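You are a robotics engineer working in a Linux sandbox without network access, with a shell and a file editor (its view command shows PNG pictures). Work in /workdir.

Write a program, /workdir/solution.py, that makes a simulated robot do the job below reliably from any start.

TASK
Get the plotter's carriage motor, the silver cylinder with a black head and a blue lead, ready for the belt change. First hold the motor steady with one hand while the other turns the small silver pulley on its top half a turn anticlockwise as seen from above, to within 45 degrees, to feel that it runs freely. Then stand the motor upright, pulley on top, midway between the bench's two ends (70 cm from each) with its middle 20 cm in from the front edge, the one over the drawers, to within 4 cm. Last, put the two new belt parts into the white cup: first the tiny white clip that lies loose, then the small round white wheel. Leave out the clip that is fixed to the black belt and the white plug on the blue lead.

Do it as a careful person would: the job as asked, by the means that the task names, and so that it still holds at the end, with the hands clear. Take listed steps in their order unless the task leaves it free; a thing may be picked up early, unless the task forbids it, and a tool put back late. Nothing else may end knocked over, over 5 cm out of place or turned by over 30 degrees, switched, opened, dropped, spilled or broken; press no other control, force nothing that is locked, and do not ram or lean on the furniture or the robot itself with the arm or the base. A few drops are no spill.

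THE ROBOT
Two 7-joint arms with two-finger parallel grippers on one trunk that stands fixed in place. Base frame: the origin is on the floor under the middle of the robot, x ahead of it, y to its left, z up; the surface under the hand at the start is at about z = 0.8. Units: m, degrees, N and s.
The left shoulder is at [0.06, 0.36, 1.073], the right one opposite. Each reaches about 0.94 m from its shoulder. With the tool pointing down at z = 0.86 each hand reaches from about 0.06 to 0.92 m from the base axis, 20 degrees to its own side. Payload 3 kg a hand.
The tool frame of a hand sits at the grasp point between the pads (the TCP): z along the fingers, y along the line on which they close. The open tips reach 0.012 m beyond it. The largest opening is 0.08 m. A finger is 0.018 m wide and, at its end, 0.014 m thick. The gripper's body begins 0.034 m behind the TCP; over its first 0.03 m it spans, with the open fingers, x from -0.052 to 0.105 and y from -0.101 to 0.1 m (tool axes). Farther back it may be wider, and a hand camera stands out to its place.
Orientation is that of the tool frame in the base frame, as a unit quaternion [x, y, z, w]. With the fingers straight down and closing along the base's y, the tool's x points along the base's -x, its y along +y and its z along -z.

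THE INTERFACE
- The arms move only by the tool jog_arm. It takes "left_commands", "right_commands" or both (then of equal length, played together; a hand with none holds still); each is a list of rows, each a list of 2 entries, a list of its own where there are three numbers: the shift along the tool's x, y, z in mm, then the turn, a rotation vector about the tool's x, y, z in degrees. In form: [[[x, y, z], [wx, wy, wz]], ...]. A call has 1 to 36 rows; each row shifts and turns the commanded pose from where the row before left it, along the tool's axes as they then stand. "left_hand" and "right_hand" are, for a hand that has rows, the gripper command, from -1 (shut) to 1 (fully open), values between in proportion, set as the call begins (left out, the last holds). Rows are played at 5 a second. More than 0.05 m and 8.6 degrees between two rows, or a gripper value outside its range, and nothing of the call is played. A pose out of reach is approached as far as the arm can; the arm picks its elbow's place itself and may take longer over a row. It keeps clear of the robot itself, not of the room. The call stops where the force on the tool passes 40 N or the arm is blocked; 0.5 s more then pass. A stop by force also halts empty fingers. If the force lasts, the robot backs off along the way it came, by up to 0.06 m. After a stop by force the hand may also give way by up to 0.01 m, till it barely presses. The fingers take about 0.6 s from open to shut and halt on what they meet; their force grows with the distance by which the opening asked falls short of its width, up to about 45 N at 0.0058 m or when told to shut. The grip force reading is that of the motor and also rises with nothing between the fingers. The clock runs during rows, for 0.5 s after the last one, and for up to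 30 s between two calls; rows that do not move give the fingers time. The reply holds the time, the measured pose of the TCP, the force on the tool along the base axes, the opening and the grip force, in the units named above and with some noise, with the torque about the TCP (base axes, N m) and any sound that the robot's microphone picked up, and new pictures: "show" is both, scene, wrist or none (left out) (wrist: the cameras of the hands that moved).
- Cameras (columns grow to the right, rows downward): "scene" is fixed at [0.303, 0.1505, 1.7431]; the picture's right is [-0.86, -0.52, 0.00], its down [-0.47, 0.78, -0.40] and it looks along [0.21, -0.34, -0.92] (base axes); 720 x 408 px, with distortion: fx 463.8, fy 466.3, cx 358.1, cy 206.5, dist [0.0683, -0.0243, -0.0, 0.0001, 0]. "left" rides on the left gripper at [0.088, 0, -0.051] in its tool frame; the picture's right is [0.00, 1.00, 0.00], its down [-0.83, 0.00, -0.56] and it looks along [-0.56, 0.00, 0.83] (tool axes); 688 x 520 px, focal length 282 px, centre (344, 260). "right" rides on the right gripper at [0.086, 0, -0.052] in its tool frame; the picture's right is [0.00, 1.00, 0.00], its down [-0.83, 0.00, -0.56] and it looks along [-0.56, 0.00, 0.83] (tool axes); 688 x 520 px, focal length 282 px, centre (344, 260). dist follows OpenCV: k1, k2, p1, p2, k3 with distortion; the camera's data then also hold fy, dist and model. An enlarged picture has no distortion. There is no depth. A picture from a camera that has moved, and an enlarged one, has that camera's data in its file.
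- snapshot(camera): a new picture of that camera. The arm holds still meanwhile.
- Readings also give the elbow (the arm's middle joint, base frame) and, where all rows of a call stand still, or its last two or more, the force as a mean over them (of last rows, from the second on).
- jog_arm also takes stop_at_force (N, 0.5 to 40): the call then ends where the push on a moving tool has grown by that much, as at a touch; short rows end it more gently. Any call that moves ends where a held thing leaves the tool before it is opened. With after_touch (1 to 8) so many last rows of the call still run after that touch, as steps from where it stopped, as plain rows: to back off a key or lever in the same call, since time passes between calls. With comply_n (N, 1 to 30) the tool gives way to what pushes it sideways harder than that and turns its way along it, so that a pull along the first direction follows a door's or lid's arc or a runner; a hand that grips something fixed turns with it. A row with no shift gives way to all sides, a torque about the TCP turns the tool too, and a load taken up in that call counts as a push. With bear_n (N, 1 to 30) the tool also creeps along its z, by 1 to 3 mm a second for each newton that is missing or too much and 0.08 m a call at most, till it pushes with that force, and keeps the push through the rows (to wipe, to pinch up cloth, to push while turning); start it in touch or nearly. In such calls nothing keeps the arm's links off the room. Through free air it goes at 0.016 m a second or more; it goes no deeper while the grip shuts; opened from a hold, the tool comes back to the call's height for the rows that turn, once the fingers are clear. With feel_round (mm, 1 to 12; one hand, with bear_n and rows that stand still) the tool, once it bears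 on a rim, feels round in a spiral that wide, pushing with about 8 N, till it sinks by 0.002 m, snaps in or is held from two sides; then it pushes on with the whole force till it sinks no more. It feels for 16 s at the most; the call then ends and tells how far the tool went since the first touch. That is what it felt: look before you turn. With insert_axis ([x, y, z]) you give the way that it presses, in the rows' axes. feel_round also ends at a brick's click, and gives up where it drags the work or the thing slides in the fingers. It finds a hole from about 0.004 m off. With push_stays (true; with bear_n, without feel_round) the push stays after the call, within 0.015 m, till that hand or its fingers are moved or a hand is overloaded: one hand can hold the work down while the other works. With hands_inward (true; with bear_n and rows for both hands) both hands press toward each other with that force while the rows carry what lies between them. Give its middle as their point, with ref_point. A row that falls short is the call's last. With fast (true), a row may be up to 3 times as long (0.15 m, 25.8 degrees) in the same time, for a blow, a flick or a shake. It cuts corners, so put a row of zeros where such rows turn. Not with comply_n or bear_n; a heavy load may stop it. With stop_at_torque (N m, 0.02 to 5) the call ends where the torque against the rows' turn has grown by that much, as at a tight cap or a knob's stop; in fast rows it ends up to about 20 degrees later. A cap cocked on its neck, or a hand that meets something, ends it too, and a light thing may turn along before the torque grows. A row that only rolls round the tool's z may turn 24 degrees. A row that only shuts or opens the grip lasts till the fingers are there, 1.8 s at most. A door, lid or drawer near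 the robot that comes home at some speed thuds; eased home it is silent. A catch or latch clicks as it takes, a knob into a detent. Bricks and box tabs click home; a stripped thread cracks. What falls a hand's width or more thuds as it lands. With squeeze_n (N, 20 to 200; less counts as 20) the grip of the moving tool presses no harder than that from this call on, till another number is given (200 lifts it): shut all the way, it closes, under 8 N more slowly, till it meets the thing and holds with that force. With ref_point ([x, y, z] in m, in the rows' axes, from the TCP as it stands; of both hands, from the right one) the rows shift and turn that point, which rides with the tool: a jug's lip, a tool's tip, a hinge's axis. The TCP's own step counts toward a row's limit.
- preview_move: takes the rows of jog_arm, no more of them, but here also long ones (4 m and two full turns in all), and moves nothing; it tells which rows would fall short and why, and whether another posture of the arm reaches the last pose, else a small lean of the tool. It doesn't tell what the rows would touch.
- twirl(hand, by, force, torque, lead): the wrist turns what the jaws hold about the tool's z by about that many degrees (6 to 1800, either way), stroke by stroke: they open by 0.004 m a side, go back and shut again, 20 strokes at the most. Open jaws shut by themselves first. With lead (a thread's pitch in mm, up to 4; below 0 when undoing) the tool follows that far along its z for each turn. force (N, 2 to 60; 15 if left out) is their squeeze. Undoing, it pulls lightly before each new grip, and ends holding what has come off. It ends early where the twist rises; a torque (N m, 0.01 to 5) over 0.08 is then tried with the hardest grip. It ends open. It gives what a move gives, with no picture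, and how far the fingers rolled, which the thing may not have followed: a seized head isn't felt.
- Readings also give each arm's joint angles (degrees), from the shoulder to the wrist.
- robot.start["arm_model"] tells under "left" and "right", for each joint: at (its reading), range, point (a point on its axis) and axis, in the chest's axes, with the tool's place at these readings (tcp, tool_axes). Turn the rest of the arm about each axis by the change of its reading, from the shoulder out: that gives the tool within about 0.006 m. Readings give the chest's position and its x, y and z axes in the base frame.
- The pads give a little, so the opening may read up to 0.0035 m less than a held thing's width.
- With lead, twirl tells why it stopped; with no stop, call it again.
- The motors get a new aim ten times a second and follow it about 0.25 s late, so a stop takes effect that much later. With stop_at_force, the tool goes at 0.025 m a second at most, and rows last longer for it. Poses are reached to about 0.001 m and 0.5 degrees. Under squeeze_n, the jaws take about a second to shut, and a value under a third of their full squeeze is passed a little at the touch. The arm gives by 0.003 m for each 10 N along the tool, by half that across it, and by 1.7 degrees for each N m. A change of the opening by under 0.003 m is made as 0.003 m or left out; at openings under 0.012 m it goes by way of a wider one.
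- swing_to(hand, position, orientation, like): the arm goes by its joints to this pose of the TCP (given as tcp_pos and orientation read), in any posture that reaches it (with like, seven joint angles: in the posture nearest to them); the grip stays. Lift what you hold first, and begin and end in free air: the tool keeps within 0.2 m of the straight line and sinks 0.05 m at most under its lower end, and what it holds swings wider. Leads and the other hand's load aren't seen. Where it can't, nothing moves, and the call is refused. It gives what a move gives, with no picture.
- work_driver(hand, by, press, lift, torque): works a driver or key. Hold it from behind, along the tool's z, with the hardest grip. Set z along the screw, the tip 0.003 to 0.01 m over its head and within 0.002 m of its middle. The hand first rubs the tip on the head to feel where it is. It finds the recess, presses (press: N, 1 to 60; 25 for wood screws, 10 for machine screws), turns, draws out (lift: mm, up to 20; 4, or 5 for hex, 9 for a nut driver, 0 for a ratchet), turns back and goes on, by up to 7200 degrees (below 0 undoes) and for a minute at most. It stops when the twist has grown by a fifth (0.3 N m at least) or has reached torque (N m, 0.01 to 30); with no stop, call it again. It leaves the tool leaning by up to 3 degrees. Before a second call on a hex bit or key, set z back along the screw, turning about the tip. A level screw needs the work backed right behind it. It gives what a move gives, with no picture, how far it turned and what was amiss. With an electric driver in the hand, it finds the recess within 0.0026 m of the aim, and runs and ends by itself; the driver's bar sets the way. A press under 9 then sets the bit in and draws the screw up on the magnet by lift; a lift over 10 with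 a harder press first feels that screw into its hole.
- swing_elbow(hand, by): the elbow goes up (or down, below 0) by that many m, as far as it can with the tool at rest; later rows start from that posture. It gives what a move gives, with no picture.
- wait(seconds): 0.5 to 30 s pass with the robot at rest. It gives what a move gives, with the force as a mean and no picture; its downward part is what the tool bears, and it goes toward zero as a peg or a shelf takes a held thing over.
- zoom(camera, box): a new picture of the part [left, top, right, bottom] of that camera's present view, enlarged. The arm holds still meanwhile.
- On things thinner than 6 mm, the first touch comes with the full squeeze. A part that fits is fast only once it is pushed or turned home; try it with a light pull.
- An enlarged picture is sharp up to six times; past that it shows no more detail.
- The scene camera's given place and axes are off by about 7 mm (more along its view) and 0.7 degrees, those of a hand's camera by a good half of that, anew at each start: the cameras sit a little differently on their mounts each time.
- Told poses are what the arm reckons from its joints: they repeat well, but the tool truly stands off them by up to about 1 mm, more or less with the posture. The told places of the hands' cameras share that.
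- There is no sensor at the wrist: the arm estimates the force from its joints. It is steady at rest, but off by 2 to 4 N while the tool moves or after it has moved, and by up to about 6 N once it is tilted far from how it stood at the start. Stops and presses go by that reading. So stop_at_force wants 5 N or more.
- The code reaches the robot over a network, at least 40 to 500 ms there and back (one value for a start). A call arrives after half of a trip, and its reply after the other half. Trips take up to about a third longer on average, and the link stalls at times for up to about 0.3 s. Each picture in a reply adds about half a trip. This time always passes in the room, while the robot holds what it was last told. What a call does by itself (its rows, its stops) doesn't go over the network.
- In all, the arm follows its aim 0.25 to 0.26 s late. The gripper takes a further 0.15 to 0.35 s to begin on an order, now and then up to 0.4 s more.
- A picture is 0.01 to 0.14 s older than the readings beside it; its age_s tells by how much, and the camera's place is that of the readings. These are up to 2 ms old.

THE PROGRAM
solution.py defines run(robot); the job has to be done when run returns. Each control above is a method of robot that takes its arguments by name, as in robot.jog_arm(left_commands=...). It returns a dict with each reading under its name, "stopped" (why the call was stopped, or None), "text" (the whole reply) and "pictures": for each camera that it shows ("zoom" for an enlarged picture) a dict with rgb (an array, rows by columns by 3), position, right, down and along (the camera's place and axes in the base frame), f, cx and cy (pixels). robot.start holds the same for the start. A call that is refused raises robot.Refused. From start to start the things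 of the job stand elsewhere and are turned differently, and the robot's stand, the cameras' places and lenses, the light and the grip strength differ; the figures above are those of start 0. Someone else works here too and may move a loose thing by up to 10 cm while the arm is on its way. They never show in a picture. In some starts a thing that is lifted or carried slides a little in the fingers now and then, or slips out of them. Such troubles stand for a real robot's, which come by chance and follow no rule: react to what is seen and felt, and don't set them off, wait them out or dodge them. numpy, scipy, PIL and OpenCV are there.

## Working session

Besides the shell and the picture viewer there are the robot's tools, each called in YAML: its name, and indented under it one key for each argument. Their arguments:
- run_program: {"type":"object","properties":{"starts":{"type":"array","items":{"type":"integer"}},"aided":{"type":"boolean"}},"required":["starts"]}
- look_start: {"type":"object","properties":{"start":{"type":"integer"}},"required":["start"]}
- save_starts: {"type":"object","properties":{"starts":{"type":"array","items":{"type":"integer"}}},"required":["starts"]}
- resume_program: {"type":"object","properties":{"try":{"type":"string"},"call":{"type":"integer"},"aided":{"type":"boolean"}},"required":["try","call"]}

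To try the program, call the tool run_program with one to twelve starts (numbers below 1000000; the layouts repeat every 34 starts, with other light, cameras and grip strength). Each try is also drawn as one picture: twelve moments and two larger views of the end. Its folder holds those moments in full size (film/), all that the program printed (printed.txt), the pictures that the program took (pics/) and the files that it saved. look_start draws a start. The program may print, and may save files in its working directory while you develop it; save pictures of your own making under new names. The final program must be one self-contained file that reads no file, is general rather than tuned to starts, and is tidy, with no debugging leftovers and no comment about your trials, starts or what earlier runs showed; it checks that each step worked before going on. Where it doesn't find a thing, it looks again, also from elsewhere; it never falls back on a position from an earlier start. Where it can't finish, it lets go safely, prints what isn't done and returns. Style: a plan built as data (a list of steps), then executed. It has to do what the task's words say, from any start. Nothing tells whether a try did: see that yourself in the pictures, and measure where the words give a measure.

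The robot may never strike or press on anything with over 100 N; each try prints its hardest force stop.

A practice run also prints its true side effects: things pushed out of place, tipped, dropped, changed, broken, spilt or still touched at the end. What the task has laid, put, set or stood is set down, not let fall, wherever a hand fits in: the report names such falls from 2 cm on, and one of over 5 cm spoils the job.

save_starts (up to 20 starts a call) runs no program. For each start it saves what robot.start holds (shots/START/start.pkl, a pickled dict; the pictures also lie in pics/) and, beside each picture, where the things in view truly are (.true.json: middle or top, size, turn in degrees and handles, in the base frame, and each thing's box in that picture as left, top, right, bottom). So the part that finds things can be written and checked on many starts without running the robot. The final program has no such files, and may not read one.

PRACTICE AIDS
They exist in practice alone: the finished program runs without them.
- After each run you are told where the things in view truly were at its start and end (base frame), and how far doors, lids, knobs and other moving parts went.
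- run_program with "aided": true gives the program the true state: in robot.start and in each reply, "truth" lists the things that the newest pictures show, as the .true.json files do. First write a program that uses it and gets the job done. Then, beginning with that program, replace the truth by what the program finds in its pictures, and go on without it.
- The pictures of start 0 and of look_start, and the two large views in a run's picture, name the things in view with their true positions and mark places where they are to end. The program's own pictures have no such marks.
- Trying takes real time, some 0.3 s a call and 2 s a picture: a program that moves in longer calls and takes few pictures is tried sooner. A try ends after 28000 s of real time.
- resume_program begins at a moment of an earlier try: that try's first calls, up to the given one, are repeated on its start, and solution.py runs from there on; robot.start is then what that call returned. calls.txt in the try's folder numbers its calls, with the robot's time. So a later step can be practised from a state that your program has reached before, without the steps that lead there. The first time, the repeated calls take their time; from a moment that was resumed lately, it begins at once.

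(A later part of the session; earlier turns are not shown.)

```bash
cd /workdir && cat src/a_shapes.py src/b_vision.py
```

```text
"""Get the plotter's carriage motor ready for the belt change.

The left hand holds the motor while the right one turns its pulley, the motor
is stood at its place, and the clip and the wheel go into the cup. Everything
is found with the hand cameras. Lengths are in m and angles in degrees, except
in the shape tables, which are in mm.
"""
import itertools
from collections import namedtuple
from dataclasses import dataclass, replace

import cv2
import numpy as np
from scipy.ndimage import gaussian_filter1d, map_coordinates, maximum_filter1d, median_filter
from scipy.spatial.transform import Rotation

BENCH_Z = 0.80
BENCH_LENGTH = 1.40
GOAL_INSET = 0.20
UP = np.array([0.0, 0.0, 1.0])
TOOL_DOWN = np.diag([-1.0, 1.0, -1.0])


class Failed(Exception):
    """A step did not work out."""


# ---------------------------------------------------------------- geometry

Pose = namedtuple("Pose", "p R")


def spin(axis, angle):
    return Rotation.from_rotvec(np.multiply(axis, angle), degrees=True).as_matrix()


def heading(angle):
    return np.array([np.cos(np.radians(angle)), np.sin(np.radians(angle)), 0.0])


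def bearing(vector):
    return np.degrees(np.arctan2(vector[1], vector[0]))


def wrap(angle, period=360):
    return (angle + period / 2) % period - period / 2


def distance(a, b):
    return np.linalg.norm(np.subtract(a, b), axis=-1)


def at_height(xy, height):
    return np.array([xy[0], xy[1], BENCH_Z + height])


def ramp(value, zero, one):
    return np.clip((value - zero) / (one - zero), 0, 1)


class Grid:
    """Square cells on a level plane; columns run along x and rows along y."""

    def __init__(self, low, high, cell):
        self.low, self.cell = np.asarray(low, float), cell
        columns, rows = np.ceil((high - self.low) / cell).astype(int) + 1
        self.xy = self.low + cell * np.dstack(np.meshgrid(np.arange(columns), np.arange(rows)))

    @classmethod
    def around(cls, xy, reach, cell):
        return cls(np.subtract(xy, reach), np.add(xy, reach), cell)

    def points(self, height):
        return np.dstack([self.xy, np.full(self.xy.shape[:2], BENCH_Z + height)])

    def place(self, index):
        return self.low + self.cell * np.asarray(index)


# ------------------------------------------------------------------ shapes

def circle(radius, x=0, y=0):
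    return [(x + radius * heading(a)[0], y + radius * heading(a)[1]) for a in range(0, 360, 15)]


def oblong(length, breadth):
    return [(x * length / 2, y * breadth / 2) for x, y in ((-1, -1), (1, -1), (1, 1), (-1, 1))]


def solid(outline, bottom, top, top_outline=None):
    """A convex upright solid, as its lower and its upper ring of corners."""
    rings = ((outline, bottom), (top_outline or outline, top))
    return np.array([[(x, y, z) for x, y in ring] for ring, z in rings]) / 1000


# solids show in the picture as `look`; `extra` ones only take up room. `level` is the height of
# the main outline, and `size` that outline's length and breadth.
Shape = namedtuple("Shape", "look level solids extra size", defaults=((), None))

MOTOR = Shape("dark", 0.104, solids=[
    solid(circle(27.3), 79, 106),
    solid([(-15, 22), (-14, 30), (-3, 33), (9, 30), (11, 24), (0, 0)], 91, 106),
    solid([(18, 20), (48, 17), (55, 11), (54, -9), (46, -16), (26, -23), (16, -21)], 94, 106),
    solid([(0, -25), (2, -40), (10, -48), (12, -48), (12, -24)], 94, 106),
    solid([(23, -26), (45, -24), (57, -56), (37, -56)], 100, 108),
], extra=[
    solid(circle(24.5), 0, 79),
    solid(circle(9), 106, 132),
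    solid([(10, -24), (10, -48), (38, -56), (58, -56), (58, 9), (50, 9)], 94, 117),
    solid(circle(5, 46, 0), 68, 94),
])
BARREL_WIDTH = 0.048
MOTOR_MIDDLE = np.array([0.0075, -0.005, 0.0])
PULLEY = Shape("light", 0.132, [solid(circle(9), 131, 132)])
PULLEY_WIDTH = 0.018

WHITE = "shaded white"
CUP = Shape(WHITE, 0.055, [solid(circle(33), 0, 55, circle(41.5))])
CUP_INSIDE = Shape(WHITE, 0.055, [solid(circle(31), 3, 55, circle(39.5))])
CUP_FLOOR = 0.003

# The ways in which each part can rest on the bench, the usual one first.
PARTS = {
    "clip": [
        Shape(WHITE, 0.009, [solid(oblong(16, 9), 0, 9), solid(oblong(14, 4), 9, 21)], size=(0.016, 0.009)),
        Shape(WHITE, 0.007, [solid(oblong(21, 16), 0, 8)], size=(0.021, 0.016)),
        Shape(WHITE, 0.015, [solid(oblong(21, 8), 0, 16)], size=(0.021, 0.009)),
    ],
    "wheel": [
        Shape(WHITE, 0.014, [solid(circle(12), 0, 14)], size=(0.024, 0.024)),
        Shape(WHITE, 0.012, [solid(oblong(24, 14), 0, 24)], size=(0.024, 0.014)),
    ],
}
PART_HEIGHT = 0.021
PLUG_SIZE = (0.0185, 0.0123)
SMALL_THING = Shape(WHITE, 0.02, [solid(circle(13), 0, 21), solid(circle(6), 0, 21)])


@dataclass
class Thing:
    """A shape that stands somewhere on the bench."""
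    shape: Shape
    xy: np.ndarray
    yaw: float = 0.0
    score: float = 0.0

    def placed(self, solids):
        return [s @ spin(UP, self.yaw).T + at_height(self.xy, 0) for s in solids]

    def skin(self, spacing=0.006):
        """Points all over the thing's sides."""
        points = []
        for low, high in self.placed([*self.shape.solids, *self.shape.extra]):
            levels = np.linspace(low, high, int((high[0, 2] - low[0, 2]) / spacing) + 2)
            for ring in levels:
                for a, b in zip(ring, np.roll(ring, 1, 0)):
                    points.append(np.linspace(a, b, int(distance(a, b) / (2 * spacing)) + 1, endpoint=False))
        return np.vstack(points)


def hand_boxes(opening):
    """The hand as boxes in the tool frame: rows of (low corner, high corner), fingers first."""
    finger = [((-9, 0, -3), (9, 14.5, 12)), ((-9.5, 0, -9), (9.5, 18, -3)),
              ((-10, 0, -15), (10, 21.5, -9)), ((-10.5, 0, -34), (10.5, 26, -15))]
    body = [((-22, -102, -66), (22, 102, -32)), ((-33, -102, -110), (33, 102, -66)),
            ((-52, -18, -83), (-22, 18, -45)), ((22, -16, -110), (112, 16, -48)), ((-50, -90, -220), (50, 90, -110))]
    one = np.array(finger) / 1000 + [0, opening / 2, 0]
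    other = np.sort(one * [1, -1, 1], axis=1)
    return np.concatenate([one, other, np.array(body) / 1000])


def clearance(pose, boxes, points, enough=0.03):
    """The least distance from boxes that ride on the tool to the points, below zero inside."""
    local = (points - pose.p) @ pose.R
    local = local[((local > boxes[:, 0].min(0) - enough) & (local < boxes[:, 1].max(0) + enough)).all(1)]
    gaps = np.maximum(boxes[:, None, 0] - local, local - boxes[:, None, 1])
    return (np.linalg.norm(np.maximum(gaps, 0), axis=2) + np.minimum(gaps.max(2), 0)).min(initial=enough)


def rise_needed(pose, boxes, points, margin):
    """How far boxes that ride on the tool must rise to be above all the points; below zero if they are."""
    local, up = (points - pose.p) @ pose.R, UP @ pose.R + 1e-9
    faces = np.array([local - boxes[:, None, 0] + margin, local - boxes[:, None, 1] - margin]) / up
    enter, leave = faces.min(0).max(2), faces.max(0).min(2)
    return leave[enter < leave].max(initial=-1)


def corners(box):
    return np.array(list(itertools.product(*box.T)))


# ------------------------------------------------------------------ vision

class View:
    """A picture from a hand's camera, with what each pixel looks like."""

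    def __init__(self, picture, tool, opening):
        self.tool, self.opening = tool, opening
        self.told_eye = self.eye = np.array(picture["position"])
        self.axes = np.array([picture["right"], picture["down"], picture["along"]]).T
        self.f, self.centre = picture["f"], np.array([picture["cx"], picture["cy"]]) - 0.5
        blur = 0.7 if self.f < 400 else 1.5
        red, green, blue = cv2.split(np.log(cv2.GaussianBlur(picture["rgb"].astype(np.float32), (0, 0), blur) + 12))
        self.colour = np.dstack([(red + green + blue) / 3, green - blue, red - green])
        self.looks = {"light": self.colour[..., 0].copy()}
        self.free = None

    def pixel(self, points):
        local = (points - self.eye) @ self.axes
        return self.centre + self.f * local[..., :2] / np.maximum(local[..., 2:], 1e-4)

    def cast(self, pixels, height):
        rays = np.insert((pixels - self.centre) / self.f, 2, 1, axis=-1) @ self.axes.T
        return onto_plane(self.eye, rays, height)

    def mount(self, offset):
        """Correct the camera's place, and mark the pixels that the hand does not hide."""
        self.eye = self.told_eye + self.tool.R @ offset
        hidden = np.zeros(self.colour.shape[:2], np.uint8)
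        for box in (*hand_boxes(self.opening)[:8], np.array([(-0.02, -0.1, -0.05), (0.022, 0.1, -0.03)])):
            grown = corners(box + [[-0.0015], [0.0015]]) @ self.tool.R.T + self.tool.p
            cv2.fillConvexPoly(hidden, cv2.convexHull(self.pixel(grown).astype(np.int32)), 1)
        self.free = hidden == 0

    def wood_samples(self):
        """The colours of the pixels that show the middle of the workspace."""
        rows, columns = np.nonzero(self.free[::8, ::8])
        xy = self.cast(np.c_[columns, rows] * 8.0, 0)
        return self.colour[rows * 8, columns * 8][(np.abs(xy - [0.62, 0]) < [0.2, 0.55]).all(1)]

    def classify(self, wood):
        """Compare each pixel with the bench round it; `wood` is the bench's usual colour."""
        small = cv2.resize(self.colour, None, fx=1 / 8, fy=1 / 8, interpolation=cv2.INTER_AREA)
        alike = (np.abs(small - wood)[..., 1:] < 0.07).all(2)
        usual = np.median(small[alike], axis=0) if alike.sum() > 50 else wood
        bench = usual
        for _ in range(3):
            weight = (np.abs(small - bench) < [0.5, 0.06, 0.07]).all(2, keepdims=True).astype(np.float32)
            bench = (cv2.GaussianBlur(small * weight, (0, 0), 5) + 1e-3 * usual) \
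                / (cv2.GaussianBlur(weight, (0, 0), 5)[..., None] + 1e-3)
        light, yellow, red = cv2.split(self.colour - cv2.resize(bench.astype(np.float32), self.free.shape[::-1]))
        pale = -(yellow + red) + 0.25 * np.maximum(light - 0.15, 0)
        grey = ramp(pale, 0.07, 0.19) * ramp(np.abs(yellow - 1.3 * red), 0.40, 0.28) * ramp(pale, 0.85, 0.70)
        other = np.maximum(ramp(np.abs(pale), 0.08, 0.20), ramp(np.abs(yellow - red), 0.10, 0.22))
        black = ramp(light, -1.1, -1.5)
        thing = np.maximum(other, black)
        self.looks.update({
            "thing": thing,
            "near thing": cv2.dilate(thing, disc_kernel(2)),
            "white": grey * ramp(light, -0.25, 0.05),
            "shaded white": grey * ramp(light, -1.3, -1.0),
            "dark": np.maximum(grey * (0.6 + 0.4 * ramp(light, 0, -0.35)), black),
            "blue": ramp(pale, 0.5, 0.8) * ramp(light, 0.1, -0.1),
        })

    def sample(self, look, points):
        """How much each point of an array of them has that look; NaN where it is not in view."""
        pixels = np.clip(self.pixel(points), -10, 5000).astype(np.float32)
        image = np.where(self.free, self.looks[look], np.nan).astype(np.float32)
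        return cv2.remap(image, pixels, None, cv2.INTER_LINEAR, borderValue=np.nan)

    def find(self, thing, reach, turns=(0,)):
        """The best fit of the thing within reach of where it is thought to be."""
        for _ in range(2):
            span = max(np.abs(s[..., :2]).max() for s in thing.shape.solids)
            grid = Grid.around(thing.xy, reach + 2 * span + 0.04, 0.001 if span > 0.02 else 0.0005)
            image = self.sample(thing.shape.look, grid.points(thing.shape.level))
            thing = best_fit(score_map(image, grid, thing, turns, self.eye), grid, thing, reach)
            reach, turns = 0.006, (0,) if len(turns) == 1 else np.arange(-6, 7, 1.5)
        return thing


def onto_plane(eye, rays, height):
    fall = np.minimum(rays[..., 2:], -1e-3)
    return eye[:2] + rays[..., :2] * (BENCH_Z + height - eye[2]) / fall


def disc_kernel(radius):
    size = 2 * int(round(radius)) + 1
    return cv2.getStructuringElement(cv2.MORPH_ELLIPSE, (size, size))


def silhouette(thing, solids, eye, half, cell):
    """The solids as seen from the eye (or from straight above), on the plane of the main outline."""
    image = np.zeros((2 * half + 1,) * 2, np.uint8)
    for points in thing.placed(solids):
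        points = points.reshape(-1, 3)
        flat = points[:, :2] if eye is None else onto_plane(eye, points - eye, thing.shape.level)
        cells = np.clip((flat - thing.xy) / cell + half, -2000, 2000)
        cv2.fillConvexPoly(image, cv2.convexHull((cells * 16).astype(np.int32)), 1, shift=4)
    return image


def score_map(image, grid, thing, turns, eye=None):
    """For each cell: how much more the look shows inside the outline than round it, and at which yaw."""
    image = np.nan_to_num(image - 0.5).astype(np.float32)
    span = max(np.abs(s[..., :2]).max() for s in thing.shape.solids)
    half = int((1.5 * span + 0.03) / grid.cell)
    band = disc_kernel(max(2, min(0.008, span / 3) / grid.cell))
    scores = []
    for turn in turns:
        turned = replace(thing, yaw=thing.yaw + turn)
        body = silhouette(turned, thing.shape.solids, eye, half, grid.cell)
        extra = silhouette(turned, thing.shape.extra, eye, half, grid.cell)
        ring = cv2.dilate(body, band) & ~body & ~extra
        scores.append(cv2.filter2D(image, -1, body / body.sum() - ring / ring.sum(), borderType=cv2.BORDER_CONSTANT))
    return np.max(scores, axis=0), thing.yaw + np.take(turns, np.argmax(scores, axis=0))


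def best_fit(maps, grid, thing, reach):
    scores, yaws = maps
    scores = np.where(distance(grid.xy, thing.xy) <= reach, scores, -1)
    best = np.unravel_index(scores.argmax(), scores.shape)
    return replace(thing, xy=grid.xy[best], yaw=yaws[best], score=float(scores[best]))


def camera_offset(views):
    """How far the camera is off its told place, from where the edges of the open pads show."""
    view = views[0]
    light = np.mean([v.looks["light"] for v in views], axis=0)
    edge, outward = [], []
    for side, part in itertools.product((-1, 1), np.linspace(0.15, 0.85, 5)):
        across = side * (view.opening / 2 + 0.007 * part)
        edge += [(0.0088, across, 0.0117), (-0.0088, across, -0.0028),
                 (0.0088, side * (view.opening / 2 + 0.0081), -0.0028 + 0.0145 * part)]
        outward += [(0, 0, 0.0005), (-0.0005, 0, 0), (0, side * 0.0005, 0)]
    edge, outward = np.array(edge), np.array(outward)

    def light_at(points):
        local = (points @ view.tool.R.T + view.tool.p - view.told_eye) @ view.axes
        pixels = view.centre + view.f * local[..., :2] / local[..., 2:]
        return map_coordinates(light, [pixels[..., 1], pixels[..., 0]], order=1, mode="nearest")

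    offset = np.zeros(3)
    for reach, step in ((0.016, 0.0008), (0.001, 0.0002)):
        steps = np.arange(-reach, reach + step / 2, step)
        offsets = offset + np.array(list(itertools.product(steps, repeat=3)))
        shifted = edge - offsets[:, None]
        contrast = np.tanh(light_at(shifted + outward) - light_at(shifted - outward)).mean(1)
        offset = offsets[contrast.argmax()]
    return offset, contrast.max()


def samples(views, look, points):
    return np.array([view.sample(look, points) for view in views])


Bench = namedtuple("Bench", "front inward")


def find_bench(views):
    """The middle of the bench's front edge and the direction in from it, or None."""
    grid = Grid((0.1, -1.0), np.array([1.0, 1.0]), 0.002)
    thing = np.fmax.reduce(samples(views, "thing", grid.points(0)))

    def edge_strength(points, outward):
        cells = [(points + side * 0.006 * outward - grid.low) / grid.cell for side in (1, -1)]
        outside, inside = (map_coordinates(thing, [c[..., 1], c[..., 0]], order=0, cval=np.nan) for c in cells)
        return gaussian_filter1d(np.nan_to_num(outside - inside).mean(1), 2)

    fronts = []
    depths = np.arange(0.15, 0.6, 0.002)
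    for angle in np.arange(-12, 12.1, 0.25):
        inward, left = heading(angle)[:2], heading(angle + 90)[:2]
        strength = edge_strength(depths[:, None, None] * inward + np.linspace(-0.5, 0.5, 60)[:, None] * left, -inward)
        fronts.append((strength.max(), angle, depths[strength.argmax()]))
    front_strength, angle, depth = max(fronts)
    inward, left = heading(angle)[:2], heading(angle + 90)[:2]
    shifts = np.arange(-0.25, 0.25, 0.002)
    line = (depth + np.linspace(0.02, 0.3, 40))[:, None] * inward
    ends = sum(edge_strength(line + (shifts + side * BENCH_LENGTH / 2)[:, None, None] * left, side * left)
               for side in (-1, 1))
    if front_strength < 0.35 or ends.max() < 0.5:
        return None
    return Bench(depth * inward + shifts[ends.argmax()] * left, inward)


def bench_grid(bench, cell, margin=0.01):
    """A grid over the bench, and which of its cells lie on the bench top."""
    grid = Grid(bench.front - [0.1, 0.8], bench.front + [0.7, 0.8], cell)
    return grid, on_bench(bench, grid.xy, margin)


def on_bench(bench, xy, margin):
    depth = (xy - bench.front) @ bench.inward
    along = (xy - bench.front) @ [-bench.inward[1], bench.inward[0]]
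    return (depth > margin) & (depth < 0.62 - margin) & (np.abs(along) < BENCH_LENGTH / 2 - margin)


def likely_places(views, bench, shape, turns=(0,), count=4):
    """Where a tall thing may stand, the likeliest place first."""
    grid, top = bench_grid(bench, 0.003, margin=0.05)
    seen = samples(views, shape.look, grid.points(shape.level))
    image = np.nansum(seen, axis=0) / (np.isfinite(seen).sum(0) + 1)
    scores, yaws = score_map(image, grid, Thing(shape, bench.front), turns)
    scores[~top] = -1
    found = []
    for _ in range(count):
        found.append(best_fit((scores, yaws), grid, Thing(shape, bench.front), 2))
        scores[distance(grid.xy, found[-1].xy) < 0.06] = -1
    return found


# A small white thing, which fills the part `fill` of the oblong round it. `dark` and `blue` are the areas (mm2)
# of those looks in a ring close round it, and `crowded` is the part of that ring which is not bare bench.
Blob = namedtuple("Blob", "xy yaw size fill dark blue crowded sightings", defaults=(1,))


def white_blobs(view, grid):
    points = grid.points(0.011)
    white, dark, blue, thing = (view.sample(look, points) for look in ("white", "dark", "blue", "thing"))
    mask = cv2.morphologyEx((white > 0.5).astype(np.uint8), cv2.MORPH_CLOSE, disc_kernel(0.001 / grid.cell))
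    mask = cv2.morphologyEx(mask, cv2.MORPH_OPEN, disc_kernel(0.0012 / grid.cell))
    blobs = []
    for outline in cv2.findContours(mask, cv2.RETR_EXTERNAL, cv2.CHAIN_APPROX_SIMPLE)[0]:
        middle, sides, angle = cv2.minAreaRect(outline)
        size = (np.sort(sides)[::-1] + 0.5) * grid.cell
        if not (0.009 < size[0] < 0.045 and size[1] > 0.004):
            continue
        body = cv2.drawContours(np.zeros_like(mask), [outline], 0, 1, -1)
        ring = cv2.dilate(body, disc_kernel(0.008 / grid.cell)) > cv2.dilate(body, disc_kernel(0.003 / grid.cell))
        if np.isfinite(thing[ring]).mean() > 0.9 and np.nanmean(thing[ring]) < 0.5:
            area, fill = (grid.cell * 1000) ** 2, cv2.contourArea(cv2.convexHull(outline)) / np.prod(sides)
            blobs.append(Blob(grid.place(middle), angle + (90 if sides[1] > sides[0] else 0), size, fill,
                              np.nansum(dark[ring]) * area, np.nansum(blue[ring]) * area, np.nanmean(thing[ring])))
    return blobs


def sightings(views, bench):
    """(eye, blob) pairs for the small white things that the views show on the bench."""
    grid = bench_grid(bench, 0.001)[0]
    return [(view.eye, blob) for view in views for blob in white_blobs(view, grid) if on_bench(bench, blob.xy, 0.005)]


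def hides(thing, eye, xy):
    """Whether the thing stands between the eye and a place on the bench."""
    for body in thing.placed([*thing.shape.solids, *thing.shape.extra]):
        outline = cv2.convexHull(onto_plane(eye, body.reshape(-1, 3) - eye, 0.011).astype(np.float32))
        if cv2.pointPolygonTest(outline, tuple(xy), True) > -0.004:
            return True
    return False


def small_things(seen):
    """The blobs of some sightings, each once and as the steepest view shows it."""
    blobs = []
    for _, blob in sorted(seen, key=lambda pair: distance(pair[1].xy, pair[0][:2]) / (pair[0][2] - BENCH_Z)):
        if all(distance(blob.xy, other.xy) > 0.017 for other in blobs):
            blobs.append(blob._replace(sightings=sum(distance(blob.xy, other.xy) <= 0.017 for _, other in seen)))
    return blobs


def misfit(blob, name):
    """How far the blob's size is from that of the named part, and the part's likeliest way of resting."""
    return min((distance(shape.size, blob.size), shape.level, shape) for shape in PARTS[name])[::2]


def unlikeness(blob, name):
    """A rough rank for a blob that may have been seen from far off and at a slant."""
    size = 60 * misfit(blob, name)[0] + 60 * abs(blob.size[1] - PARTS[name][0].size[1])
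    return size + 4 * blob.crowded + 0.4 * (blob.blue + blob.dark > 8) + 1 / blob.sightings


def as_part(blob, name, motor):
    """The blob as the named part, or None. The plug and the belt's own clip are told by their tethers."""
    error, shape = misfit(blob, name)
    on_lead = blob.blue > 2 and distance(PLUG_SIZE, blob.size) < error + 0.002
    on_belt = name == "clip" and blob.blue <= 2 and blob.dark > 5 and distance(blob.xy, motor.xy) > 0.09
    score = 1 - 100 * error - blob.crowded
    if error > 0.0035 or score < 0.55 or on_lead or on_belt:
        return None
    return Thing(shape, blob.xy, blob.yaw, score)


def surroundings(view, part, tall_things):
    """Points on the low things that lie round a part."""
    grid = Grid.around(part.xy, 0.06, 0.002)
    points = grid.points(0.004)
    taken = (view.sample("thing", points) > 0.8).astype(np.uint8)
    for thing, spare in ((part, 0.003), *((thing, 0.006) for thing in tall_things)):
        for body in thing.placed([*thing.shape.solids, *thing.shape.extra]):
            cells = (onto_plane(view.eye, body.reshape(-1, 3) - view.eye, 0.004) - grid.low) / grid.cell
            outline = cv2.convexHull(np.round(cells).astype(np.int32))
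            cv2.fillConvexPoly(taken, outline, 0)
            cv2.polylines(taken, [outline], True, 0, int(2 * spare / grid.cell))
    return points[taken > 0]


def pulley_mark(view, pulley):
    """The direction of the black mark on the pulley's top, or None."""
    rays = np.array([heading(angle) for angle in range(360)])
    points = at_height(pulley.xy, PULLEY.level) + np.linspace(0.005, 0.007, 9)[:, None, None] * rays
    light = gaussian_filter1d(view.sample("light", points).mean(0), 2, mode="wrap")
    dip = median_filter(light, 41, mode="wrap") - light
    others = dip[np.abs(wrap(np.arange(360) - dip.argmax())) > 25]
    return dip.argmax() if dip.max() > max(0.08, 2 * others.max()) else None


# What lies in the cup: places on its edges, counted from the cup's middle, and the area (mm2) that they span.
Contents = namedtuple("Contents", "places area")


def cup_contents(view, cup):
    grid = Grid.around(cup.xy, 0.035, 0.0003)
    light = np.nan_to_num(view.sample("light", grid.points(0.01)))
    sharpness = np.hypot(*np.gradient(light - cv2.GaussianBlur(light, (0, 0), 4)))
    edges = (sharpness > 0.045) & (distance(grid.xy, cup.xy) < 0.026)
    _, labels, stats, _ = cv2.connectedComponentsWithStats(edges.astype(np.uint8))
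    places = grid.xy[edges & (stats[labels, cv2.CC_STAT_AREA] > 25)] - cup.xy
    area = cv2.contourArea(cv2.convexHull(np.float32(1000 * places))) if len(places) else 0
    return Contents(places[::10], area)


def clutter(views, bench):
    """Points that fill the room in which no view sees through to the bare bench."""
    grid, filled = bench_grid(bench, 0.007)
    points = []
    for height in (0.003, *np.arange(0.01, 0.2, 0.01)):
        layer = grid.points(height)
        filled &= np.fmin.reduce(samples(views, "near thing", layer)) > 0.4
        points.append(layer[filled])
    return np.vstack(points)
```

```bash
cd /workdir && cat src/c_arm.py src/d_plan.py
```

```text
# ------------------------------------------------------------------ motion

SAFE_HEIGHT = 0.20
CAMERA = np.array([0.087, 0.0, -0.051])
STILL = [[0, 0, 0], [0, 0, 0]]


def tool_axes(facing, pitch):
    """Fingers down and level, seen from the camera along `facing`; a positive pitch lowers the camera."""
    return spin(UP, facing) @ spin((0, 1, 0), -pitch) @ TOOL_DOWN


def attitude(pose):
    facing = bearing(pose.R[:, 1]) - 90
    return facing, np.degrees(np.arctan2(pose.R[:, 2] @ heading(facing), -pose.R[2, 2]))


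def moved(pose, shift):
    return Pose(pose.p + shift, pose.R)


def backed(pose, length):
    return moved(pose, -length * pose.R[:, 2])


def raised(pose, height=SAFE_HEIGHT):
    return moved(pose, UP * max(0.0, BENCH_Z + height - pose.p[2]))


def camera_pose(xy, height, facing, pitch):
    axes = tool_axes(facing, pitch)
    return Pose(at_height(xy, height) - axes @ CAMERA, axes)


def turn_between(a, b):
    return Rotation.from_matrix(a.R.T @ b.R).as_rotvec(degrees=True)


class Arm:
    """One arm with its gripper and its camera. `aim` and `gap` are the pose and the opening last asked for."""

    def __init__(self, robot, side):
        self.robot, self.side, self.reading = robot, side, robot.start
        self.sign = 1 if side == "left" else -1
        self.shoulder = np.array(robot.start["chest position"]) + [0.06, 0.36 * self.sign, 0]
        self.rest = Pose(np.array([0.35, 0.55 * self.sign, 1.15]), TOOL_DOWN)
        self.rest_joints = list(robot.start[side + "_joint angles"])
        self.offset = self.wood = None
        self.swung = False
        self.gap = 0.08
        self.aim = self.pose

    @property
    def pose(self):
        return Pose(np.array(self.reading[self.side + "_tcp_pos"]),
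                    Rotation.from_quat(self.reading[self.side + "_orientation"]).as_matrix())

    @property
    def opening(self):
        return self.reading[self.side + "_width"]

    def is_high(self):
        return self.pose.p[2] > BENCH_Z + SAFE_HEIGHT - 0.015

    def is_empty(self):
        """Whether the fingers have closed on nothing."""
        return self.opening < 0.002

    def twist(self, pose):
        """How far the wrist is turned from the middle of its range."""
        return wrap(attitude(pose)[0] - bearing(pose.p - self.shoulder))

    def strain(self, pose):
        """Zero for an easy pose, one at the limit of the arm's reach or of the wrist's turn."""
        wrist = pose.p - 0.21 * pose.R[:, 2] - self.shoulder
        along = wrist @ pose.R[:, 2]
        stretch = np.hypot(along, distance(wrist, along * pose.R[:, 2]) - 0.088)
        return max(0, (stretch - 0.55) / 0.155, (0.30 - stretch) / 0.08, (abs(self.twist(pose)) - 100) / 55)

    def between(self, a, b, parts):
        """The poses at those parts of the way from a to b; the wrist never turns through its stop."""
        (facing_a, pitch_a), (facing_b, pitch_b) = attitude(a), attitude(b)
        turn = wrap(facing_b - facing_a)
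        if abs(turn) > 50:
            turn += 360 * round((self.twist(b) - self.twist(a) - turn) / 360)
        return [Pose(a.p + part * (b.p - a.p), tool_axes(facing_a + part * turn, pitch_a + part * (pitch_b - pitch_a)))
                for part in parts]

    def rows(self, poses, step, turn):
        rows, last = [], self.aim
        for goal in poses:
            sweep = 8 * np.linalg.norm(turn_between(*self.between(last, goal, (0, 1 / 8))))
            count = int(max(distance(goal.p, last.p) / step, sweep / turn)) + 1
            for pose in self.between(last, goal, np.arange(1, count + 1) / count):
                rows.append([(1000 * (pose.p - last.p) @ last.R).tolist(), turn_between(last, pose).tolist()])
                last = pose
        return rows

    def reaches(self, poses):
        try:
            reply = self.robot.preview_move(**{self.side + "_commands": self.rows(poses, 0.2, 45)})
        except self.robot.Refused:
            return False
        return "every row is in reach" in reply["text"]

    def jog(self, rows, **options):
        """Play the rows; tells why they were stopped, or None."""
        for first in range(0, len(rows), 36):
            batch = rows[first:first + 36]
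            self.reading = self.robot.jog_arm(**{self.side + "_commands": batch}, **options)
            for shift, turn in batch:
                self.aim = Pose(self.aim.p + self.aim.R @ shift / 1000, self.aim.R @ spin(turn, 1))
            if self.reading["stopped"] or self.is_high():
                self.aim = self.pose
            if self.reading["stopped"]:
                break
        return self.reading["stopped"]

    def move(self, poses, step=0.04):
        """Go through the poses, `step` at most to a row."""
        stopped = self.jog(self.rows(poses, step, 7))
        if stopped:
            raise Failed(stopped)
        if distance(self.pose.p, poses[-1].p) > 0.008 or np.linalg.norm(turn_between(self.pose, poses[-1])) > 3:
            self.aim = self.pose
            raise Failed(f"the {self.side} hand fell short of its aim")

    def creep(self, pose, step=0.005):
        """Go slowly, ready to stop at a touch; tells whether there was one."""
        return bool(self.jog(self.rows([pose], step, 3), stop_at_force=7))

    def swing(self, pose, like):
        self.reading = self.robot.swing_to(hand=self.side, position=pose.p.tolist(), like=like,
                                           orientation=Rotation.from_matrix(pose.R).as_quat().tolist())
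        self.swung, self.aim = True, self.pose
        if self.reading["stopped"]:
            raise Failed(self.reading["stopped"])

    def open(self, opening):
        self.gap = opening
        for _ in range(2):
            self.jog([STILL] * 4, **{self.side + "_hand": float(np.clip(opening / 0.04 - 1, -1, 1))})
            if self.opening > opening - 0.003:
                return
        raise Failed(f"the {self.side} hand did not open")

    def shut(self, squeeze):
        self.jog([STILL] * 8, squeeze_n=squeeze, **{self.side + "_hand": -1})
        return self.opening

    def withdraw(self):
        """Back out the way the fingers point, and rise to the safe height."""
        if not self.is_high():
            back = backed(self.aim, 0.07)
            self.move([back, raised(back)], step=0.02)

    def park(self):
        self.withdraw()
        if self.swung or (distance(self.pose.p, self.rest.p) > 0.02 and not self.reaches([self.rest])):
            self.swing(self.rest, self.rest_joints)
            self.swung = False
        elif distance(self.pose.p, self.rest.p) > 0.02:
            self.move([self.rest])

    def ready(self):
        """Get to a safe height in the usual posture."""
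        if self.swung:
            self.park()
        self.withdraw()

    def picture(self, box=None):
        if box is None:
            picture = self.robot.snapshot(camera=self.side)["pictures"][self.side]
        else:
            picture = self.robot.zoom(camera=self.side, box=box)["pictures"]["zoom"]
        return View(picture, self.pose, self.opening)

    def calibrate(self, views):
        """Learn the camera's true place and the bench's colour from pictures with open fingers."""
        self.offset, contrast = camera_offset(views)
        if contrast < 0.4:
            self.offset = np.zeros(3)
        for view in views:
            view.mount(self.offset)
        self.wood = np.median(np.vstack([view.wood_samples() for view in views]), axis=0)

    def interpret(self, view):
        view.mount(self.offset)
        view.classify(self.wood)
        return view

    def look(self):
        return self.interpret(self.picture())

    def magnify(self, view, point, reach):
        """An enlarged view of what lies within reach of the point."""
        half = view.f * reach / distance(point, view.eye) * np.array([4 / 3, 1])
        size = np.array(view.free.shape[::-1])
        middle = np.clip(view.pixel(point), half, size - half)
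        return self.interpret(self.picture(np.r_[middle - half, middle + half].astype(int).tolist()))

    def first_in_reach(self, options, route, tries=12):
        """Of (cost, choice) pairs, the cheapest choice whose route the arm can follow, or None."""
        for _, choice in sorted(options, key=lambda option: option[0])[:tries]:
            if self.reaches(route(choice)):
                return choice
        return None

    def look_down_on(self, xy, height, facing=None):
        """A view from straight above the place, or None where the arm cannot get there."""
        self.ready()
        facing = attitude(self.pose)[0] if facing is None else facing
        options = []
        for turn, pitch in itertools.product(range(-180, 180, 20), (-20, -10)):
            pose = camera_pose(xy, height, facing + turn, pitch)
            if self.strain(pose) < 1:
                options.append((self.strain(pose) ** 2 + abs(turn) / 300 + (pitch + 20) / 100, pose))
        pose = self.first_in_reach(options, lambda choice: [choice])
        if pose is None:
            return None
        self.move([pose])
        return self.look()


# ---------------------------------------------------------------- planning

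Grasp = namedtuple("Grasp", "pose opening")
Hold = namedtuple("Hold", "facing pitch height")

HOLD_JOINTS = [5, 20, 30, 125, 130, 42, 20]
HOLD_FACING = 116
RELEASE = 0.004
WIDE_RELEASE = 0.03
# Ways to stand in the cup, as the hand's pitch and how far ahead of the cup's middle it is.
LEANS = [(0, 0), (-15, -0.008), (15, 0.008), (-8, -0.012), (8, 0.012)]


@dataclass
class Load:
    """A thing in a hand, with the pose in which it was taken off the bench."""
    name: str
    width: float
    radius: float
    origin: Pose

    @property
    def hang(self):
        return self.origin.p[2] - BENCH_Z

    def rise_needed(self, pose, points, margin):
        """How far the hand must rise for itself and the load to be above the points."""
        near = nearby(points, pose.p[:2], 0.25)
        body = np.array([[(-self.radius, -self.radius, -self.hang), (self.radius, self.radius, 0)]])
        axes = pose.R @ self.origin.R.T @ spin(UP, attitude(self.origin)[0])
        return max(rise_needed(pose, hand_boxes(self.width), near, margin),
                   rise_needed(Pose(pose.p, axes), body, near, margin))

    def backed_clear(self, pose, points):
        """The pose, backed out along the fingers until the load can go sideways."""
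        for length in np.arange(0.025, 0.2, 0.005):
            if self.rise_needed(backed(pose, length), points, 0.01) <= 0:
                break
        return backed(pose, length)


def nearby(points, xy, reach):
    return points[distance(points[:, :2], xy) < reach]


def approach_room(pose, opening, points, backs=(0, 0.015, 0.03, 0.05, 0.08, 0.12)):
    """The hand's least clearance on its way in to the pose."""
    boxes = hand_boxes(opening)
    return min(clearance(backed(pose, back), boxes, points) for back in backs)


def hold_pose(xy, hold):
    """The pose that takes the motor's barrel from the side, with the camera on top."""
    return Pose(at_height(xy, hold.height) + 0.003 * heading(hold.facing), tool_axes(hold.facing, hold.pitch))


def hold_options(motor, points):
    """The ways to hold the motor that keep clear of its head and of the points, the best first."""
    head = motor.skin(0.003)
    head = head[head[:, 2] > BENCH_Z + 0.066]
    head = head[(distance(head[:, :2], motor.xy) > 0.026) | (head[:, 2] > BENCH_Z + 0.08)]
    options = []
    for hold in itertools.starmap(Hold, itertools.product(range(60, 230, 7), (-75, -70), (0.060, 0.055, 0.050))):
        pose = hold_pose(motor.xy, hold)
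        from_head = approach_room(pose, 0.08, head, (0, 0.02, 0.05))
        from_rest = approach_room(pose, 0.08, points, (0, 0.03, 0.07))
        cost = abs(hold.facing - HOLD_FACING) / 40 + (hold.pitch + 75) / 25 + (0.060 - hold.height) * 20
        options.append((cost + 400 * max(0, 0.005 - from_head) + 150 * max(0, 0.006 - from_rest), hold))
    return [hold for _, hold in sorted(options)]


def turn_pose(xy, facing):
    """The pose that takes the pulley, leaning away from the hand that holds the motor."""
    axes = tool_axes(facing, -40)
    return Pose(at_height(xy, PULLEY.level - 0.003) - 0.003 * axes[:, 2], axes)


def grasp_options(arm, part, points):
    """(cost, grasp) pairs for taking a part from above."""
    length, breadth = part.shape.size
    turns = range(0, 360, 15) if length == breadth else [a + b for a in range(0, 360, 90) for b in (0, -15, 15)]
    options = []
    for turn, pitch in itertools.product(turns, (0, -12, -24, -35, 12)):
        width = breadth if abs(wrap(turn, 180)) < 45 else length
        askew = 0 if length == breadth else abs(wrap(turn, 90))
        axes = tool_axes(part.yaw + turn, pitch)
        tip = at_height(part.xy, 0.003 + 0.009 * abs(axes[2, 0]))
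        pose = Pose(tip - 0.012 * axes[:, 2] + 0.003 * np.r_[axes[:2, 2], 0], axes)
        strain = max(arm.strain(pose), arm.strain(raised(backed(pose, 0.07))))
        if strain > 1:
            continue
        for spare in (0.018, 0.011):
            opening = width + spare + askew / 5000
            room = approach_room(pose, opening, points)
            cost = strain ** 2 + abs(pitch) / 40 + askew / 30 + (0.018 - spare) * 50 + (width - breadth) * 80
            cost += 80 * max(0, 0.015 - room) + 500 * max(0, 0.004 - room)
            options.append((cost, Grasp(pose, opening)))
    return options


def first_fit_in_cup(cup, poses, opening):
    """The first of the poses at which the fingers, opened that wide, keep off the cup's wall; else the last."""
    wall, boxes = Thing(CUP_INSIDE, cup.xy).skin(0.002), hand_boxes(opening)
    return next((pose for pose in poses if clearance(pose, boxes, wall) > 0.001), poses[-1])


def drop_options(arm, cup, contents, load, points):
    """(cost, pose) pairs for letting go low in the cup, beside what lies there or leaving room for more."""
    inside = np.array([at_height(cup.xy + xy, CUP_FLOOR + PART_HEIGHT) for xy in contents.places]).reshape(-1, 3)
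    points = nearby(points, cup.xy, 0.2)
    heights = np.arange(load.hang + CUP_FLOOR + 0.002, CUP.level, 0.001)
    options = []
    for pitch, ahead in LEANS:
        poses = [Pose(at_height(cup.xy + (ahead, 0), height), tool_axes(0, pitch)) for height in heights]
        height = first_fit_in_cup(cup, poses, load.width + RELEASE).p[2] - BENCH_Z
        for facing in range(-180, 180, 20):
            pose = Pose(at_height(cup.xy, height) + ahead * heading(facing), tool_axes(facing, pitch))
            pose = moved(pose, UP * max(0, load.rise_needed(pose, inside, 0.002)))
            strain = max(arm.strain(pose), arm.strain(backed(pose, 0.07)))
            if strain < 1:
                room = approach_room(pose, WIDE_RELEASE, points, (0, 0.03, 0.06))
                cost = strain ** 2 + abs(arm.twist(pose) - arm.twist(load.origin)) / 300 + 150 * max(0, 0.02 - room)
                cost += 50 * (pose.p[2] - BENCH_Z) + abs(pitch - attitude(load.origin)[1]) / 200
                options.append((cost - (0 if len(inside) else 60 * abs(ahead)), pose))
    return options


def low_way(arm, stops, load, points, lowest, margin):
    """Poses through the stops, as low as the hand and its load clear the points."""
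    way = []
    for a, b in zip(stops, stops[1:]):
        count = int(max(distance(a.p[:2], b.p[:2]) / 0.02, abs(arm.twist(b) - arm.twist(a)) / 7)) + 1
        way += arm.between(a, b, np.arange(count) / count)
    way = [Pose(at_height(pose.p, load.hang + lowest), pose.R) for pose in (*way, stops[-1])]
    rises = np.array([max(0, load.rise_needed(pose, points, margin)) for pose in way])
    rises = maximum_filter1d(rises, 3)
    rises = np.max(rises - 0.02 * np.abs(np.subtract.outer(range(len(way)), range(len(way)))), axis=1)
    return [moved(pose, rise * UP) for pose, rise in zip(way, rises)]


def carry_options(arm, bench, start, end, load, points):
    """(cost, way) pairs for carrying a part low and away from the bench's edges."""
    across = heading(bearing(end.p - start.p) + 90)
    middle = arm.between(start, end, (0.25, 0.75))
    options = []
    for detour in (0, -0.06, 0.06, -0.11, 0.11, -0.16, 0.16):
        way = low_way(arm, [start, *(moved(pose, detour * across) for pose in middle), end], load, points, 0.025, 0.01)
        places = np.array([pose.p for pose in way])
        if max(map(arm.strain, way)) < 1.05 and (detour == 0 or on_bench(bench, places[:, :2], 0.06).all()):
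            near_edge = ~on_bench(bench, places[:, :2], 0.09)
            cost = np.sum(places[:, 2] - BENCH_Z + 0.02 * near_edge) + 5 * places[:, 2].max() + abs(detour)
            options.append((cost, way + [end]))
    return options
```

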